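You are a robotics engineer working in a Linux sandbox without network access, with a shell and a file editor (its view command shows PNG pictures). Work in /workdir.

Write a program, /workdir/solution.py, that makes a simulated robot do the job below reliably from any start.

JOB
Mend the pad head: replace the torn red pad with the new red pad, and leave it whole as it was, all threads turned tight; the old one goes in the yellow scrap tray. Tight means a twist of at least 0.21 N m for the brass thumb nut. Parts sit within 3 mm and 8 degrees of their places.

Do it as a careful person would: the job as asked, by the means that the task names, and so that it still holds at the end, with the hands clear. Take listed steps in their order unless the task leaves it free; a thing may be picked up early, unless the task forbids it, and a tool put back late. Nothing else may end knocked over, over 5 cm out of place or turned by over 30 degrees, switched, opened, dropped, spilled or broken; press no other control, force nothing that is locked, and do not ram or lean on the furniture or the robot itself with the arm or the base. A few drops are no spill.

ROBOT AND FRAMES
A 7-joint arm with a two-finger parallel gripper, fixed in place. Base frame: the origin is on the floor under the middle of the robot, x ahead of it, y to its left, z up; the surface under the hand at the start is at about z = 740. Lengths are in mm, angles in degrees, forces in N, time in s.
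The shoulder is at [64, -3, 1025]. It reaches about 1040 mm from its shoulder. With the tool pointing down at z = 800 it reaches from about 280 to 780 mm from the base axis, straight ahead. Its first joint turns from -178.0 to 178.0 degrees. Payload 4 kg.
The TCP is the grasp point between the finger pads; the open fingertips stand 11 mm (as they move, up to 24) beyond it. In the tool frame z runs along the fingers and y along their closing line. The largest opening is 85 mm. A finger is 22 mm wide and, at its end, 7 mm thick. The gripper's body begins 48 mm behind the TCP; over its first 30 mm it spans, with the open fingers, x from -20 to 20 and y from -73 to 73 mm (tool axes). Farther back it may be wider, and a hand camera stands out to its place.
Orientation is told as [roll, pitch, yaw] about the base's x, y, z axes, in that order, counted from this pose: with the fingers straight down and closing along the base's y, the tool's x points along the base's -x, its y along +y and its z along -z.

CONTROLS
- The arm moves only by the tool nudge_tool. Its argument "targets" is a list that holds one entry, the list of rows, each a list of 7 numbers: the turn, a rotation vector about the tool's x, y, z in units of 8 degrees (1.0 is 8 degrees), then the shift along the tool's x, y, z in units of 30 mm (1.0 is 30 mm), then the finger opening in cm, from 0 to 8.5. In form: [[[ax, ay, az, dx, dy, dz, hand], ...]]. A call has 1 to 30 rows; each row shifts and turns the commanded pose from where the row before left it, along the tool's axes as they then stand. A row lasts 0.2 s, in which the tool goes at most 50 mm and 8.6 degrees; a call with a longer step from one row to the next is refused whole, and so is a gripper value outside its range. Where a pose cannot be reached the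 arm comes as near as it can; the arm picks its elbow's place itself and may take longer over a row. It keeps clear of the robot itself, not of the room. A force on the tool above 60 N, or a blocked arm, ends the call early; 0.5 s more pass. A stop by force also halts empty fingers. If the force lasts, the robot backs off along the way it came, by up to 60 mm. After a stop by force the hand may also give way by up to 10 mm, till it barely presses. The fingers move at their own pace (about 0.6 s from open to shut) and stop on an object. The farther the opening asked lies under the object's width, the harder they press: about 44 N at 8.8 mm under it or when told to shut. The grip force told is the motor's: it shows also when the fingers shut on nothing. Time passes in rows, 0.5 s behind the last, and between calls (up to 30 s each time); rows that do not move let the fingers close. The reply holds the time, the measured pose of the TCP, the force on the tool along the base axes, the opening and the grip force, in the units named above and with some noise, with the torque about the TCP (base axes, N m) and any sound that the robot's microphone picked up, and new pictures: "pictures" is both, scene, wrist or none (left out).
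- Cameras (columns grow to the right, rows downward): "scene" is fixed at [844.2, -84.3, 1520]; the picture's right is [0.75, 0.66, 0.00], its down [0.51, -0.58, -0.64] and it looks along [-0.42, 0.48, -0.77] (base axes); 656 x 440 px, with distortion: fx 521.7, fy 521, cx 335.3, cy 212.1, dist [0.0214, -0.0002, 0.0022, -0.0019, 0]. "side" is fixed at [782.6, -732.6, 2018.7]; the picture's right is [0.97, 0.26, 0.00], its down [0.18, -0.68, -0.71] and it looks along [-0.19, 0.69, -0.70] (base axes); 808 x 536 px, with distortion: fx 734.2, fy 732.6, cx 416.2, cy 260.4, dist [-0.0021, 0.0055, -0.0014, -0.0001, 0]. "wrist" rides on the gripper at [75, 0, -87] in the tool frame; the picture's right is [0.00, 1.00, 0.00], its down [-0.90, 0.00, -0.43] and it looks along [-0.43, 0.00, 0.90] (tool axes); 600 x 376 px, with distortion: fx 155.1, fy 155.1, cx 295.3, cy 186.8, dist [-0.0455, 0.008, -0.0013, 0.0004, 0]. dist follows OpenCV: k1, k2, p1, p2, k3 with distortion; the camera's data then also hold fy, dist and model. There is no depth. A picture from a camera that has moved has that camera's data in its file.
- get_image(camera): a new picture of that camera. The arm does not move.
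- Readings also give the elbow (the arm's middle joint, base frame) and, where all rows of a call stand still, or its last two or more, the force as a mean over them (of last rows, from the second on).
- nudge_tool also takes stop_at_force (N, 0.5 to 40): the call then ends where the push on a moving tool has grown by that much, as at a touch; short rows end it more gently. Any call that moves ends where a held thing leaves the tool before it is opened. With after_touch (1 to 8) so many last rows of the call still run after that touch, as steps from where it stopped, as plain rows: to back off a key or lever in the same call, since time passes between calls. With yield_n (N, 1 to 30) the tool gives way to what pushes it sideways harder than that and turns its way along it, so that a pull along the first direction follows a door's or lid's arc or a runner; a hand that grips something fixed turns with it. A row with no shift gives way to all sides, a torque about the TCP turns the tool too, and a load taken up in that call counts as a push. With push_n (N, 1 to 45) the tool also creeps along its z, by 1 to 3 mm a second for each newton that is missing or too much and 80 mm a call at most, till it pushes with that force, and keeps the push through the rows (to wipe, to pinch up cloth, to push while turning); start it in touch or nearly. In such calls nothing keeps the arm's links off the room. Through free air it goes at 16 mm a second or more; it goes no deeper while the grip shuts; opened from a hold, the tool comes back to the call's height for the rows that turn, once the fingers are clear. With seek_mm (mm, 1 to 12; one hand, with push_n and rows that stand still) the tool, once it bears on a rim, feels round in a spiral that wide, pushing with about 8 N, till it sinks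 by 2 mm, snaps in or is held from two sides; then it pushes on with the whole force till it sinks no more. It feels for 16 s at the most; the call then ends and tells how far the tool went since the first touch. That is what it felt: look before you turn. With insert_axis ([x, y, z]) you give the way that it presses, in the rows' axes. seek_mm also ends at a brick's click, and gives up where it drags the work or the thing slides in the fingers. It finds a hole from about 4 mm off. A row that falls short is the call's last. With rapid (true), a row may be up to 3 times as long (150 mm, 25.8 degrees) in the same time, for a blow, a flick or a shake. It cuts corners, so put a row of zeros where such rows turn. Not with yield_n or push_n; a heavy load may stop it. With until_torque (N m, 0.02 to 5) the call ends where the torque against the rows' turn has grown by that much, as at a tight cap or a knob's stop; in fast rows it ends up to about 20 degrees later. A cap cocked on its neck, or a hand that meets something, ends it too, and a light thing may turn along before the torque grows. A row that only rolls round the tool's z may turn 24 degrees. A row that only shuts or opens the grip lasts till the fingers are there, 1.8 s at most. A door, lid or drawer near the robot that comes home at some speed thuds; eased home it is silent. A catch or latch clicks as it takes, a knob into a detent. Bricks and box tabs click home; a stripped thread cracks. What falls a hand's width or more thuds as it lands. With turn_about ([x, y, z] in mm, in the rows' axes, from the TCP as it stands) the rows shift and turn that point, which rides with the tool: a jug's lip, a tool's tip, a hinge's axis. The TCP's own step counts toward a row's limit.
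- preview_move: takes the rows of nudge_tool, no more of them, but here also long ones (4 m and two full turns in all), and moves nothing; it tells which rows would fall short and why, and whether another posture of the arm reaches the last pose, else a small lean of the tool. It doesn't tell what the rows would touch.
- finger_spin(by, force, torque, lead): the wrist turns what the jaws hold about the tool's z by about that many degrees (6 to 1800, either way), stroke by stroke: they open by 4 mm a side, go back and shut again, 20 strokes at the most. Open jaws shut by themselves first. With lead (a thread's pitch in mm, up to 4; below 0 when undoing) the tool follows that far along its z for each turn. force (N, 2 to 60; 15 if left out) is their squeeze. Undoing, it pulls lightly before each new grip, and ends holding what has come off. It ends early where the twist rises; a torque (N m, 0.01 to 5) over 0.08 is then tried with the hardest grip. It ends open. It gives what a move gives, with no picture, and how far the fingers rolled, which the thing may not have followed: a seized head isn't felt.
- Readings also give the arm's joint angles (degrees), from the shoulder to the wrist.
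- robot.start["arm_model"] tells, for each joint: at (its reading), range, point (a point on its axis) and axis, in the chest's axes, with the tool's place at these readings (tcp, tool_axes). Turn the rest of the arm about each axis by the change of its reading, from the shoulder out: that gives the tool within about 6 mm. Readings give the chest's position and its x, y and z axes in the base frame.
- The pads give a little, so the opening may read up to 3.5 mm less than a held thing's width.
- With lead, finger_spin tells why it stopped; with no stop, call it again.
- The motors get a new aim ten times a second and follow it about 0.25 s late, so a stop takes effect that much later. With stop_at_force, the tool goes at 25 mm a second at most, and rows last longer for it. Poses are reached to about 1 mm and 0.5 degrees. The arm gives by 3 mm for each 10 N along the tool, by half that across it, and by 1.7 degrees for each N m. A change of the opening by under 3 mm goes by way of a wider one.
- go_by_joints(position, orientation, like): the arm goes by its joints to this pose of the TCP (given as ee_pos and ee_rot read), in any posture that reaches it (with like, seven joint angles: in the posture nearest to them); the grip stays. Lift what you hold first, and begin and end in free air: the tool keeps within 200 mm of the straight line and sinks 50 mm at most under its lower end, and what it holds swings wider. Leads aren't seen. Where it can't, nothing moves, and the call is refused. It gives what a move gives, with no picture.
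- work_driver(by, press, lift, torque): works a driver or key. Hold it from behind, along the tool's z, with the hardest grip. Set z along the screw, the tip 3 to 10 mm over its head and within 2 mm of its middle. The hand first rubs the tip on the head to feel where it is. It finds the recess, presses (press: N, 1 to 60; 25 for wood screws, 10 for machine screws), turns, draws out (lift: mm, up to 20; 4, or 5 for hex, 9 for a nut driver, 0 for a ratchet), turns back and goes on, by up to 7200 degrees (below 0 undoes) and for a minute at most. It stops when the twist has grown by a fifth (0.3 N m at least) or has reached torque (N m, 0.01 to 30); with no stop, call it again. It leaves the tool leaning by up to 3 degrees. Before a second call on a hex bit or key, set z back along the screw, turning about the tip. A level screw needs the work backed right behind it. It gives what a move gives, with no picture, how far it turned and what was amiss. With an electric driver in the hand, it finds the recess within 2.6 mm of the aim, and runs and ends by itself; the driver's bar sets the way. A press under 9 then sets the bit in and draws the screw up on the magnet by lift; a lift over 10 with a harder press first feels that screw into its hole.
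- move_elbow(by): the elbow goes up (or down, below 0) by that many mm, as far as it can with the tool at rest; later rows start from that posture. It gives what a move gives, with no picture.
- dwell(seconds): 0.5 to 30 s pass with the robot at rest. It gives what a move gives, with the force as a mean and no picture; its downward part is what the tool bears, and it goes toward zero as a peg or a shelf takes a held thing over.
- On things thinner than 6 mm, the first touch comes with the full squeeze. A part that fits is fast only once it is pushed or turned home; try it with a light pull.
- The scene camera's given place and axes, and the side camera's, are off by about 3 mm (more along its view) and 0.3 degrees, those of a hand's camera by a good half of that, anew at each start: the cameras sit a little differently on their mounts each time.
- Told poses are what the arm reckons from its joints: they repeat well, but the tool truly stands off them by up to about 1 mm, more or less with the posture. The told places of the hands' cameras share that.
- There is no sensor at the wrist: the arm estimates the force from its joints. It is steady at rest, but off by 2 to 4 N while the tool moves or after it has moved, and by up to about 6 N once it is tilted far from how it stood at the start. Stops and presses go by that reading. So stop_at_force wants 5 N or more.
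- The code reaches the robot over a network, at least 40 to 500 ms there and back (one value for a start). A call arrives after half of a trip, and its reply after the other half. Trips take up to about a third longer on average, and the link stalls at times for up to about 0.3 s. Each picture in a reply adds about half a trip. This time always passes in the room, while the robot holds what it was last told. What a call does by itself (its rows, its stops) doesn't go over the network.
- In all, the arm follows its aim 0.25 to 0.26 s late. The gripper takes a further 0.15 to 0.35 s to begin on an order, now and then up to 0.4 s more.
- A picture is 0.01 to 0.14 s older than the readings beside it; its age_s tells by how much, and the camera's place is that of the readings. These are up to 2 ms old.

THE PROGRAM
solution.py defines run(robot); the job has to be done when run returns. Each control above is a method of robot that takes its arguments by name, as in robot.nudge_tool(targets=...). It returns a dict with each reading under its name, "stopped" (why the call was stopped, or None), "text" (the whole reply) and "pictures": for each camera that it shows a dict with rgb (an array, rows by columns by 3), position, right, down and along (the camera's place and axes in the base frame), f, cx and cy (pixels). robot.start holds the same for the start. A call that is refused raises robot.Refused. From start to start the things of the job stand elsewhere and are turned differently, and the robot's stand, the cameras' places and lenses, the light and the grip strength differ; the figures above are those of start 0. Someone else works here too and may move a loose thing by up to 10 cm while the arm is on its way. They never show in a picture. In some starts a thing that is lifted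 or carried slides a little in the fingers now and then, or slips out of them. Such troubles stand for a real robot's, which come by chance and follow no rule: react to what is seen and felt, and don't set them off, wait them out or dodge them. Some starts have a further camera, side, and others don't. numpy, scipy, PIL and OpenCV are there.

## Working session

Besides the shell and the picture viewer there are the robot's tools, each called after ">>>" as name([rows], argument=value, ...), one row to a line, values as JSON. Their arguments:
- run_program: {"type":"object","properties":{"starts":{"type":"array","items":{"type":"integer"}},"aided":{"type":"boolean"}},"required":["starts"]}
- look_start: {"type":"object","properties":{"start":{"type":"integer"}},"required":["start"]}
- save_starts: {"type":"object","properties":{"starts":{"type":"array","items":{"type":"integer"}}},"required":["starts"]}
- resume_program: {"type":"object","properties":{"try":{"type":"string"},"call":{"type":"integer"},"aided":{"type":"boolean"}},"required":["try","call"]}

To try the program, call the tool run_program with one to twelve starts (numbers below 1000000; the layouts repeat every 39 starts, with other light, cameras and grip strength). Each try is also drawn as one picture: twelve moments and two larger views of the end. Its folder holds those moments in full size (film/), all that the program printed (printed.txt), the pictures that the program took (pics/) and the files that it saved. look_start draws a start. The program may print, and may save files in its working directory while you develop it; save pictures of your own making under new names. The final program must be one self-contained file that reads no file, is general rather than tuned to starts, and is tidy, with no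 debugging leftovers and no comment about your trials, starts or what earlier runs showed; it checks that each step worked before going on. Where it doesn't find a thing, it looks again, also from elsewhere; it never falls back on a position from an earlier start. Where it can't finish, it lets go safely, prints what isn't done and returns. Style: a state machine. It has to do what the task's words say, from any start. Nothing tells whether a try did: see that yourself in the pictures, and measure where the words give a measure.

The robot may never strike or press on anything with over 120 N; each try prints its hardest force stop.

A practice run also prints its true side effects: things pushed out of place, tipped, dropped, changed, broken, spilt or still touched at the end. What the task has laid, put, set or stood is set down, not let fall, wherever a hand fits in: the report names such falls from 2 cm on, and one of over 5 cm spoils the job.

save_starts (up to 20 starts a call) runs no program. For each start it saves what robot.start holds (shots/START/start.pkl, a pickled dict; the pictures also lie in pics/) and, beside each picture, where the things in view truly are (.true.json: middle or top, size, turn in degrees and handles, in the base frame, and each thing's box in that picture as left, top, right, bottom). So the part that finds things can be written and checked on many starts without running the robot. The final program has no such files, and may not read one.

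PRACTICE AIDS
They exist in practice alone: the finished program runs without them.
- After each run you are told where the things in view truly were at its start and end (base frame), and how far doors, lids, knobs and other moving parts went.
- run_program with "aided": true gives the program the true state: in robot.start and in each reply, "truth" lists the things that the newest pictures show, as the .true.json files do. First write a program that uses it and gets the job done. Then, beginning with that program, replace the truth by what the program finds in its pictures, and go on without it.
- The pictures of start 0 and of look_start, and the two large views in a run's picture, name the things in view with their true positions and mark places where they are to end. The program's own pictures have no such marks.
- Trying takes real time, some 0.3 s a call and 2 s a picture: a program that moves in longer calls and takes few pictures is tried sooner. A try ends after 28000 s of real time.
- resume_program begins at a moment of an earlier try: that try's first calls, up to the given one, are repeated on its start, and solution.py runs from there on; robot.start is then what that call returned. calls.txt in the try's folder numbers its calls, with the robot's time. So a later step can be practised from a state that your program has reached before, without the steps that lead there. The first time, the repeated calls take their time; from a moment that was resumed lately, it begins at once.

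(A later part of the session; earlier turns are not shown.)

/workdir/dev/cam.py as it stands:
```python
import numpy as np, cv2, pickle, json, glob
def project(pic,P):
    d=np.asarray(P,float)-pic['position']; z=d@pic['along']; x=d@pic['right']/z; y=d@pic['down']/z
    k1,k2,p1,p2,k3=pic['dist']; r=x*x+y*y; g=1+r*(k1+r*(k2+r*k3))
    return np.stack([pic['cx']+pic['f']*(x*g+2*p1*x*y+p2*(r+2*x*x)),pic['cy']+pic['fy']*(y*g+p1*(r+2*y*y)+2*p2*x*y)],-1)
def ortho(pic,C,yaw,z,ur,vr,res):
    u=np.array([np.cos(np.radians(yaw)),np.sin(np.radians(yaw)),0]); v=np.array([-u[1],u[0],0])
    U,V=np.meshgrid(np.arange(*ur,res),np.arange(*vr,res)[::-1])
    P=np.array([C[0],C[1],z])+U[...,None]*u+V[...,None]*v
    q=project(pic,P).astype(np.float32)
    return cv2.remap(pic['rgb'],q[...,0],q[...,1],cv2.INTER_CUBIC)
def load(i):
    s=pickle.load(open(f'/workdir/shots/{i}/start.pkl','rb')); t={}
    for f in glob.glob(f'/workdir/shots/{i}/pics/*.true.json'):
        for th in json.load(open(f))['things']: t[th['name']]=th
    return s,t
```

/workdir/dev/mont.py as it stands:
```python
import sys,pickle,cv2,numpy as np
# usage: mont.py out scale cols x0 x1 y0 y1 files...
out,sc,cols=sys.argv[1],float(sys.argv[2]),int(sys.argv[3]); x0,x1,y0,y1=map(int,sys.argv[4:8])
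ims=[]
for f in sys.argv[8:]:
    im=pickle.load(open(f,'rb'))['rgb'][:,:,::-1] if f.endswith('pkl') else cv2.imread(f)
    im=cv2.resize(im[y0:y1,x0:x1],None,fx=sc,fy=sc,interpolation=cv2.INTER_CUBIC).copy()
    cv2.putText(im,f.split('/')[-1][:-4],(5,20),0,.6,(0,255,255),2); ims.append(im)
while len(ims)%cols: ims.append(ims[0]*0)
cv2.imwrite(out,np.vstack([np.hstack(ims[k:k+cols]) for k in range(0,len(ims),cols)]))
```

View /workdir/pics/m2.jpg

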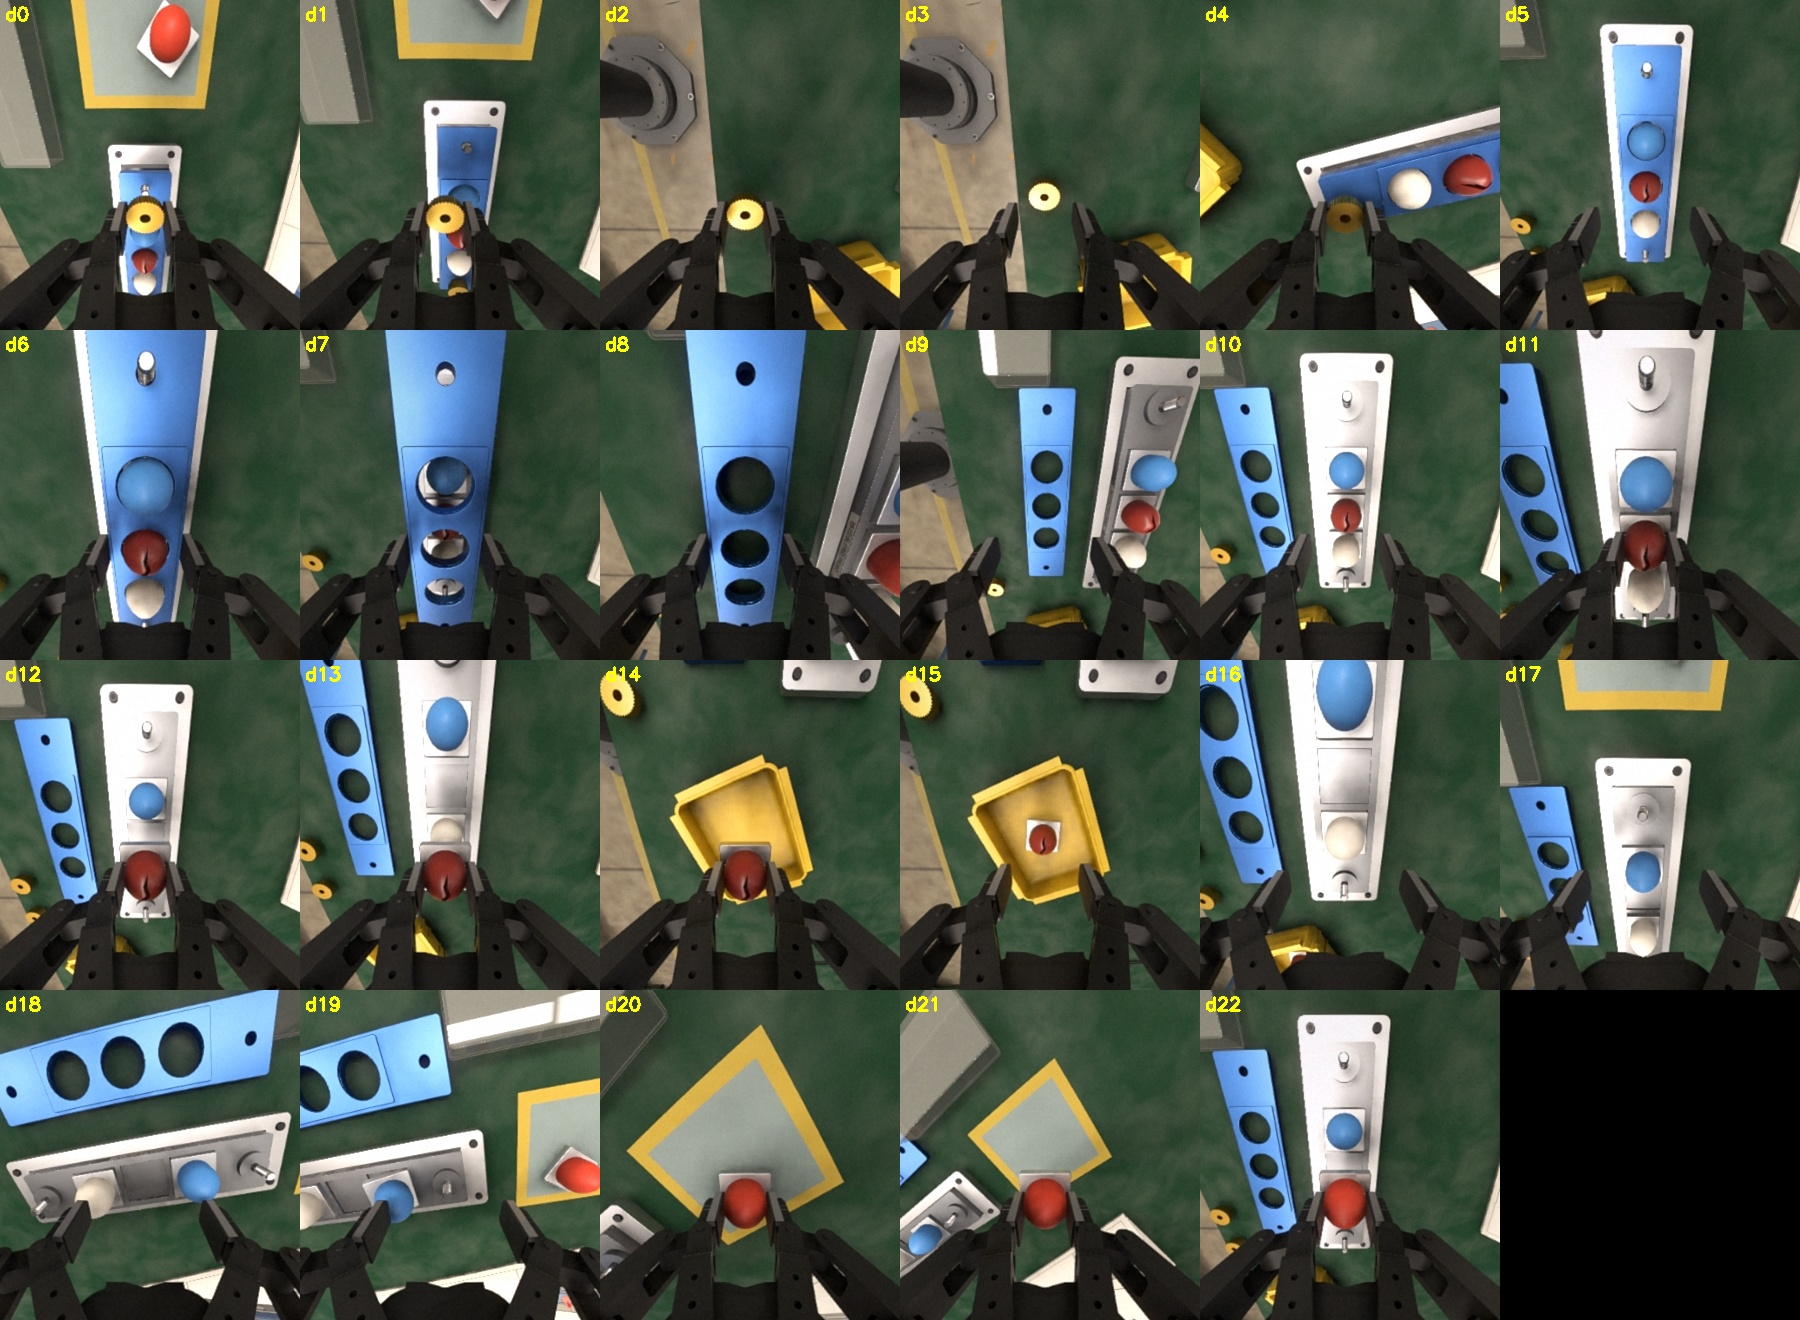

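```bash
cd /workdir && cat > dev/col.py <<'EOF'
import sys; sys.path.insert(0,'dev')
from cam import *
def gains(rgb):
    rgb=rgb.astype(np.float32); r,g,b=np.moveaxis(rgb,-1,0)
    m=(g>1.15*r)&(g>1.05*b)&(g>30)
    return np.array([49,71,50.])/np.median(rgb[m],axis=0)
def show(f,s,pts):
    p=pickle.load(open(f,'rb')); G=gains(load(s)[0]['pictures']['wrist']['rgb'])
    im=cv2.blur(p['rgb'].astype(np.float32),(3,3))
    print(f,G.round(2),{k:tuple((im[y,x]*G).round().astype(int).tolist()) for k,(x,y) in pts.items()})
for s in range(1,13):
    show(f'runs/007_start{s}/c1.pkl',s,dict(cover=(300,150),floor=(100,60)))
for s in range(1,13):
    show(f'runs/007_start{s}/v1.pkl',s,dict(cov=(280,235),plate=(277,192),nut=(304,180),fix=(297,135),leaf=(480,250),mat=(297,40)))
# reach needed
import itertools
mx=[]
for i in range(39):
    s,t=load(i); C=np.array(t['pad head']['centre']); u=np.array([1,-1,0])/2**.5
    sh=np.array(s['chest position'])+np.array(s['chest axes']).T@np.array(s['arm_model']['point'][1])
    d=max(np.linalg.norm(np.r_[(C+k*u)[:2],850+309.5]-sh) for k in(-105,105))
    mx.append((round(d),i,s['ee_pos'],s['ee_rot'][2],sh.round().tolist(),t['new red pad']['foot_top_z'][0]))
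for m in sorted(mx)[::-1][:6]+sorted(mx)[:3]: print(m)
print(np.ptp([m[4] for m in mx],axis=0),np.min([m[2] for m in mx],axis=0),np.max([m[2] for m in mx],axis=0),set(m[3] for m in mx),set(m[5] for m in mx))
EOF
python3 dev/col.py | sed 's/runs.007_//'
```

```text
start1/c1.pkl [0.79 0.8  0.82] {'cover': (138, 138, 124), 'floor': (33, 32, 29)}
start2/c1.pkl [0.92 0.95 0.91] {'cover': (132, 132, 116), 'floor': (125, 113, 89)}
start3/c1.pkl [1.09 1.15 1.19] {'cover': (152, 153, 134), 'floor': (138, 126, 101)}
start4/c1.pkl [1.2  1.18 1.16] {'cover': (54, 74, 54), 'floor': (154, 137, 109)}
start5/c1.pkl [0.98 1.   0.98] {'cover': (156, 153, 135), 'floor': (69, 66, 63)}
start6/c1.pkl [1.32 1.37 1.47] {'cover': (142, 139, 126), 'floor': (62, 55, 42)}
start7/c1.pkl [0.91 0.95 0.94] {'cover': (138, 137, 122), 'floor': (137, 127, 102)}
start8/c1.pkl [0.96 0.93 0.88] {'cover': (132, 129, 114), 'floor': (121, 108, 86)}
start9/c1.pkl [1.04 1.06 1.04] {'cover': (148, 146, 130), 'floor': (142, 127, 101)}
start10/c1.pkl [1.   1.11 1.16] {'cover': (155, 156, 139), 'floor': (37, 34, 31)}
start11/c1.pkl [0.92 0.91 0.88] {'cover': (158, 157, 137), 'floor': (132, 120, 97)}
start12/c1.pkl [0.79 0.83 0.79] {'cover': (125, 128, 113), 'floor': (41, 37, 29)}
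start1/v1.pkl [0.79 0.8  0.82] {'cov': (124, 142, 169), 'plate': (102, 154, 209), 'nut': (193, 154, 60), 'fix': (161, 158, 152), 'leaf': (160, 157, 144), 'mat': (118, 127, 118)}
start2/v1.pkl [0.92 0.95 0.91] {'cov': (128, 146, 171), 'plate': (105, 157, 207), 'nut': (193, 156, 59), 'fix': (176, 174, 164), 'leaf': (74, 89, 105), 'mat': (104, 113, 101)}
start3/v1.pkl [1.09 1.15 1.19] {'cov': (170, 197, 235), 'plate': (141, 215, 296), 'nut': (268, 216, 83), 'fix': (221, 219, 208), 'leaf': (108, 123, 146), 'mat': (161, 175, 161)}
start4/v1.pkl [1.2  1.18 1.16] {'cov': (161, 183, 216), 'plate': (133, 198, 266), 'nut': (249, 195, 73), 'fix': (223, 217, 204), 'leaf': (243, 232, 207), 'mat': (163, 60, 44)}
start5/v1.pkl [0.98 1.   0.98] {'cov': (158, 178, 207), 'plate': (136, 197, 250), 'nut': (240, 194, 78), 'fix': (209, 203, 191), 'leaf': (246, 241, 217), 'mat': (145, 155, 141)}
start6/v1.pkl [1.32 1.37 1.47] {'cov': (165, 183, 225), 'plate': (118, 186, 280), 'nut': (239, 185, 70), 'fix': (227, 219, 215), 'leaf': (74, 94, 140), 'mat': (156, 166, 155)}
start7/v1.pkl [0.91 0.95 0.94] {'cov': (153, 177, 209), 'plate': (124, 182, 233), 'nut': (224, 182, 72), 'fix': (194, 193, 185), 'leaf': (78, 90, 110), 'mat': (135, 146, 133)}
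start8/v1.pkl [0.96 0.93 0.88] {'cov': (143, 161, 189), 'plate': (126, 178, 219), 'nut': (222, 177, 68), 'fix': (189, 184, 172), 'leaf': (210, 192, 166), 'mat': (138, 147, 133)}
start9/v1.pkl [1.04 1.06 1.04] {'cov': (147, 167, 199), 'plate': (117, 176, 247), 'nut': (221, 174, 65), 'fix': (201, 197, 191), 'leaf': (235, 228, 207), 'mat': (138, 148, 137)}
start10/v1.pkl [1.   1.11 1.16] {'cov': (168, 192, 227), 'plate': (134, 211, 295), 'nut': (254, 209, 80), 'fix': (214, 214, 206), 'leaf': (198, 193, 169), 'mat': (154, 168, 155)}
start11/v1.pkl [0.92 0.91 0.88] {'cov': (153, 174, 204), 'plate': (126, 186, 224), 'nut': (232, 185, 71), 'fix': (200, 196, 185), 'leaf': (236, 231, 207), 'mat': (150, 162, 146)}
start12/v1.pkl [0.79 0.83 0.79] {'cov': (148, 173, 200), 'plate': (126, 183, 202), 'nut': (201, 188, 87), 'fix': (201, 208, 197), 'leaf': (74, 69, 58), 'mat': (120, 132, 118)}Traceback (most recent call last):
  File "/workdir/dev/col.py", line 19, in <module>
    s,t=load(i); C=np.array(t['pad head']['centre']); u=np.array([1,-1,0])/2**.5
                            ~^^^^^^^^^^^^
KeyError: 'pad head'
```

```bash
cd /workdir && cat > dev/col2.py <<'EOF'
import sys; sys.path.insert(0,'dev')
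from cam import *
mx=[]
for i in range(39):
    s,t=load(i); C=np.array(t['dust cover']['centre']); u=np.array([1,-1,0])/2**.5
    sh=np.array(s['chest position'])+np.array(s['chest axes']).T@np.array(s['arm_model']['point'][1])
    d=max(np.linalg.norm(np.r_[(C+k*u)[:2],850+309.5]-sh) for k in(-105,105))
    mx.append((round(d),i,s['ee_pos'],s['ee_rot'][2],sh.round().tolist(),t['new red pad']['foot_top_z'][0] if 'new red pad' in t else None,list(s['pictures']),s['joint angles'][6]))
for m in sorted(mx)[::-1][:6]+sorted(mx)[:3]: print(m)
print(np.ptp([m[4] for m in mx],axis=0),np.min([m[2] for m in mx],axis=0),np.max([m[2] for m in mx],axis=0),set(m[3] for m in mx),set(m[5] for m in mx))
EOF
python3 dev/col2.py; grep -n "joints allow" -r runs/007_start1/printed.txt | head -2; python3 -c "
import pickle; print(pickle.load(open('/workdir/shots/3/start.pkl','rb'))['text'])"; tail -30 runs/008_start0/log.txt | cut -c1-330
```

```text
(717, 1, [522.2, 70.6, 989.9], 0.0, [58.0, -5.0, 1025.0], 740.0, ['scene', 'wrist', 'side'], 148.4)
(714, 26, [431.7, 188.8, 1082.1], 0.1, [60.0, -5.0, 1025.0], 740.0, ['scene', 'wrist', 'side'], 140.2)
(710, 33, [345.8, 354.6, 1013.3], 0.0, [64.0, -3.0, 1025.0], 740.0, ['scene', 'wrist', 'side'], 127.6)
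(705, 9, [453.1, 76.6, 1051.0], 0.1, [57.0, -5.0, 1025.0], 740.0, ['scene', 'wrist', 'side'], 146.6)
(700, 20, [387.6, 248.0, 1078.2], 0.0, [62.0, -5.0, 1025.0], 740.0, ['scene', 'wrist', 'side'], 138.0)
(700, 8, [369.3, 274.3, 1083.4], 0.0, [63.0, -4.0, 1025.0], 740.0, ['scene', 'wrist', 'side'], 136.3)
(556, 5, [220.2, 403.7, 1091.9], 0.0, [65.0, -2.0, 1025.0], 740.0, ['scene', 'wrist', 'side'], 112.4)
(556, 7, [350.5, 355.8, 1028.3], 0.1, [64.0, -4.0, 1025.0], 740.0, ['scene', 'wrist', 'side'], 128.3)
(556, 19, [170.0, 427.4, 1012.0], 0.0, [65.0, -2.0, 1025.0], 740.0, ['scene', 'wrist', 'side'], 103.2)
[9. 9. 1.] [ -1.8 -55.1 989.9] [ 522.2  460.2 1097.3] {0.0, 0.1, -0.2, 0.2, -0.1} {740.0}
time_s: 0.0
ee_pos: [520.5, 258.9, 990.8]
ee_rot: [0.1, -0.1, 0.0]
ft_force: [0.0, 0.0, 0.0]
wrist_torque: [0.0, 0.0, 0.0]
width: 85.3
grip_force: 0.0
joint angles: [14.4, 35.0, -27.2, 72.0, 15.6, 76.5, 139.1]
elbow: [293.0, 53.0, 1371.2]
chest position: [0.1, -0.0, 1024.8]
chest axes: [[1.0, 0.0004, 0.0], [-0.0004, 1.0, 0.0], [0.0, 0.0, 1.0]]
spin0.7 t 313.7 p [393.7, 541.8, 803.7] r [0.0, -0.6, 6.8] F [1.2, -1.4, 0.6] Tz -0.49 w 29.3 g 43.8 j7 106.3 
spin0.7 t 314.6 p [393.7, 541.8, 803.7] r [-0.1, -0.6, 7.4] F [0.4, -1.1, 0.4] Tz -0.27 w 29.3 g 43.1 j7 106.8 
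spin0.7 t 315.5 p [393.7, 541.8, 803.6] r [-0.1, -0.6, 8.1] F [0.4, -1.7, 1.1] Tz -0.49 w 29.3 g 43.4 j7 107.5 
spin0.7 t 316.5 p [393.7, 541.8, 803.6] r [-0.1, -0.6, 9.0] F [0.4, -0.6, 0.5] Tz -0.43 w 29.3 g 43.5 j7 108.2 
spin0.7 t 317.4 p [393.7, 541.8, 803.6] r [-0.1, -0.6, 9.5] F [0.0, -1.9, 0.3] Tz -0.39 w 29.3 g 43.6 j7 108.7 
spin-0.7 t 318.3 p [393.7, 541.9, 803.6] r [-0.1, -0.6, 9.6] F [0.1, -1.3, 0.5] Tz -0.05 w 29.3 g 43.9 j7 108.9 
spin-0.7 t 319.3 p [393.6, 541.8, 803.6] r [-0.1, -0.6, 9.2] F [0.4, -1.1, 0.9] Tz 0.05 w 29.3 g 44.2 j7 108.5 
spin-0.7 t 320.2 p [393.5, 541.8, 803.6] r [-0.1, -0.6, 8.5] F [0.1, -1.1, 0.9] Tz 0.11 w 28.7 g 43.7 j7 107.8 
spin-0.7 t 321.1 p [393.4, 541.7, 803.6] r [-0.1, -0.5, 7.8] F [0.1, -1.2, 0.6] Tz 0.05 w 28.7 g 44.2 j7 107.2 
spin-0.7 t 322.0 p [393.4, 541.7, 803.6] r [-0.1, -0.5, 7.2] F [-0.7, -0.8, 2.4] Tz 0.23 w 28.7 g 44.1 j7 106.7 
spin-0.7 t 323.0 p [393.3, 541.7, 803.6] r [-0.1, -0.5, 6.7] F [-0.7, -0.5, 0.7] Tz 0.31 w 28.7 g 43.7 j7 106.2 
spin-0.7 t 323.9 p [393.3, 541.7, 803.6] r [-0.1, -0.5, 6.0] F [-0.6, -0.8, 0.6] Tz 0.29 w 28.7 g 43.5 j7 105.7 
spin-0.7 t 324.8 p [393.3, 541.7, 803.6] r [-0.1, -0.4, 5.5] F [0.3, -0.4, 1.1] Tz 0.35 w 28.7 g 44.3 j7 105.2 
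spin-0.7 t 325.7 p [393.3, 541.7, 803.6] r [-0.1, -0.4, 4.7] F [-0.1, -1.1, 1.0] Tz 0.43 w 29.3 g 44.0 j7 104.4 
spin-0.7 t 326.6 p [393.3, 541.6, 803.6] r [-0.1, -0.4, 4.3] F [0.5, -0.8, 0.6] Tz 0.47 w 29.3 g 44.1 j7 104.1 
spin-0.7 t 327.6 p [393.2, 541.6, 803.6] r [-0.1, -0.4, 3.6] F [-0.1, -1.4, 1.7] Tz 0.35 w 29.3 g 44.2 j7 103.5 
spin-0.7 t 328.5 p [393.2, 541.6, 803.6] r [0.0, -0.6, 2.9] F [-0.1, -0.3, 0.6] Tz 0.5 w 29.3 g 44.7 j7 102.6 
spin-0.7 t 329.4 p [393.2, 541.6, 803.6] r [0.0, -0.6, 2.3] F [-0.4, -0.7, 0.5] Tz 0.46 w 29.3 g 43.6 j7 102.1 
spin-0.7 t 330.4 p [393.3, 541.6, 803.6] r [0.0, -0.6, 1.4] F [-1.1, -0.7, 0.1] Tz 0.46 w 29.3 g 43.6 j7 101.3 
spin-0.7 t 331.3 p [393.3, 541.6, 803.6] r [-0.1, -0.6, 0.8] F [-1.5, -1.1, 1.5] Tz 0.55 w 29.3 g 44.0 j7 100.8 
spin-0.7 t 332.2 p [393.2, 541.6, 803.6] r [-0.1, -0.6, 0.2] F [-1.6, -1.2, 0.6] Tz 0.53 w 29.3 g 43.6 j7 100.2 
spin-0.7 t 333.2 p [393.2, 541.6, 803.6] r [-0.1, -0.5, -0.6] F [-0.8, -0.2, 0.1] Tz 0.33 w 29.3 g 43.9 j7 99.5 
spin-0.7 t 334.1 p [393.2, 541.6, 803.6] r [-0.1, -0.5, -1.3] F [-1.2, -0.1, 0.1] Tz 0.5 w 29.3 g 44.0 j7 99.0 
spin-0.7 t 335.0 p [393.1, 541.5, 803.6] r [0.0, -0.8, -1.9] F [-0.1, 0.3, 0.7] Tz 0.46 w 29.6 g 44.1 j7 98.1 
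spin-0.7 t 336.0 p [393.2, 541.5, 803.6] r [0.1, -0.6, -2.8] F [-1.3, 0.1, 0.6] Tz 0.49 w 29.6 g 43.8 j7 97.4 
spin-0.7 t 336.9 p [393.3, 541.5, 803.6] r [0.1, -0.6, -3.5] F [-0.6, 0.7, 0.9] Tz 0.5 w 29.6 g 43.7 j7 96.8 
spin-0.7 t 337.8 p [393.3, 541.5, 803.6] r [0.0, -0.6, -4.2] F [0.2, 0.8, 0.5] Tz 0.46 w 29.6 g 43.3 j7 96.2 
spin-0.7 t 338.7 p [393.3, 541.5, 803.6] r [0.0, -0.6, -4.9] F [0.2, 0.9, 1.0] Tz 0.35 w 29.6 g 44.1 j7 95.5 
spin-0.7 t 339.7 p [393.3, 541.5, 803.6] r [0.0, -0.6, -5.7] F [-0.2, 0.6, 1.2] Tz 0.34 w 29.6 g 44.4 j7 94.8 
go t 341.4 p [393.3, 541.5, 803.7] r [0.0, -0.6, -6.7] F [0.27, 0.69, 0.56] Tz -0.03 w 40.3 g 0.0 j7 93.9 
```

```bash
mkdir -p /workdir/src && cd /workdir && cat > src/a_geometry.py <<'EOF'
"""Mend the pad head: swap its torn red pad for the new one and close it up again.

Lengths are in mm, angles in degrees and forces in N. A pose is a 4x4 matrix in the base
frame. A thing's own frame lies in the middle of its underside, z up and x along its length.
The hand's frame lies at the TCP, z toward the wrist and y along the closing line.
"""
import itertools
from dataclasses import dataclass

import cv2
import numpy as np
from scipy.optimize import least_squares
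from scipy.spatial.transform import Rotation


# ---------------------------------------------------------------- geometry

def frame(x=0.0, y=0.0, z=0.0, yaw=0.0, pitch=0.0, roll=0.0):
    pose = np.eye(4)
    pose[:3, :3] = Rotation.from_euler("ZYX", [yaw, pitch, roll], degrees=True).as_matrix()
    pose[:3, 3] = x, y, z
    return pose


def motion(steps):
    """Poses for steps given as shift and rotation vector (..., 6)."""
    steps = np.asarray(steps, float)
    poses = np.tile(np.eye(4), steps.shape[:-1] + (1, 1))
    poses[..., :3, :3] = Rotation.from_rotvec(steps[..., 3:], degrees=True).as_matrix()
    poses[..., :3, 3] = steps[..., :3]
    return poses


def step_between(start, end):
    """Shift and rotation vector that lead from one pose to another, in the first one's axes."""
    step = inverse(start) @ end
    return np.r_[step[:3, 3], Rotation.from_matrix(step[:3, :3]).as_rotvec(degrees=True)]


def inverse(pose):
    return np.linalg.inv(pose)


def place(pose, points):
    return np.asarray(points) @ np.swapaxes(pose[..., :3, :3], -1, -2) + pose[..., None, :3, 3]


def shifted(pose, shift):
    moved = pose.copy()
    moved[:3, 3] += shift
    return moved


def raised(pose, height):
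    return shifted(pose, (0, 0, height))


def distance(first, second):
    return float(np.linalg.norm(first[:3, 3] - second[:3, 3]))


def wrap(angle):
    return (angle + 180) % 360 - 180


def tilt_of(pose):
    return float(np.degrees(np.arccos(np.clip(pose[2, 2], -1, 1))))


def yaw_of(pose):
    """The turn about the vertical that is left when the tilt is taken out."""
    return float(np.degrees(np.arctan2(pose[1, 0] - pose[0, 1], pose[0, 0] + pose[1, 1])))


def levelled(pose, z=None):
    return frame(pose[0, 3], pose[1, 3], pose[2, 3] if z is None else z, yaw_of(pose))


def block(length, width, bottom, top, x=0.0, y=0.0):
    return np.array(list(itertools.product((x - length / 2, x + length / 2),
                                           (y - width / 2, y + width / 2), (bottom, top))), float)


def lathe(profile, x=0.0, y=0.0):
    """Points on a round body whose profile is given as (diameter, height) pairs."""
    angles = np.linspace(0, 2 * np.pi, 24, endpoint=False)
    return np.array([(x + diameter / 2 * np.cos(angle), y + diameter / 2 * np.sin(angle), z)
                     for diameter, z in profile for angle in angles])


def shell(points, spacing):
    """Points spread over the faces of the box that bounds the given points."""
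    low, high = points.min(0), points.max(0)
    ticks = [np.linspace(a, b, int(np.ceil((b - a) / spacing)) + 1) for a, b in zip(low, high)]
    grid = np.array(list(itertools.product(*ticks)))
    return grid[((grid == low) | (grid == high)).any(1)]
EOF
python3 dev/mont.py pics/z.jpg 6 3 110 230 0 110 runs/007_start1/v1.pkl; python3 - <<'EOF'
import sys; sys.path.insert(0,'/workdir/dev')
from cam import *
ims=[]
def crop(f,name,k=0):
    p=pickle.load(open('/workdir/runs/'+f,'rb')); t=[x for x in p['truth'] if x['name']==name][k]
    c=project(p,np.array(t['centre'])).round().astype(int); im=cv2.copyMakeBorder(p['rgb'][:,:,::-1],60,60,60,60,0)[c[1]+15:c[1]+105,c[0]+15:c[0]+105]
    ims.append(cv2.resize(im,None,fx=5,fy=5,interpolation=cv2.INTER_CUBIC))
crop('007_start1/v1.pkl','new red pad');crop('006_start0/d0.pkl','new red pad');crop('006_start0/d9.pkl','blue printing pad');crop('007_start1/p01.pkl','new red pad')
crop('006_start0/d21.pkl','new red pad');crop('006_start0/d16.pkl','white printing pad');crop('007_start4/v1.pkl','new red pad');crop('007_start2/p02.pkl','new red pad')
cv2.imwrite('/workdir/pics/z.jpg',np.vstack([np.hstack(ims[:4]),np.hstack(ims[4:])]))
EOF
```

```text
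(no output)
```

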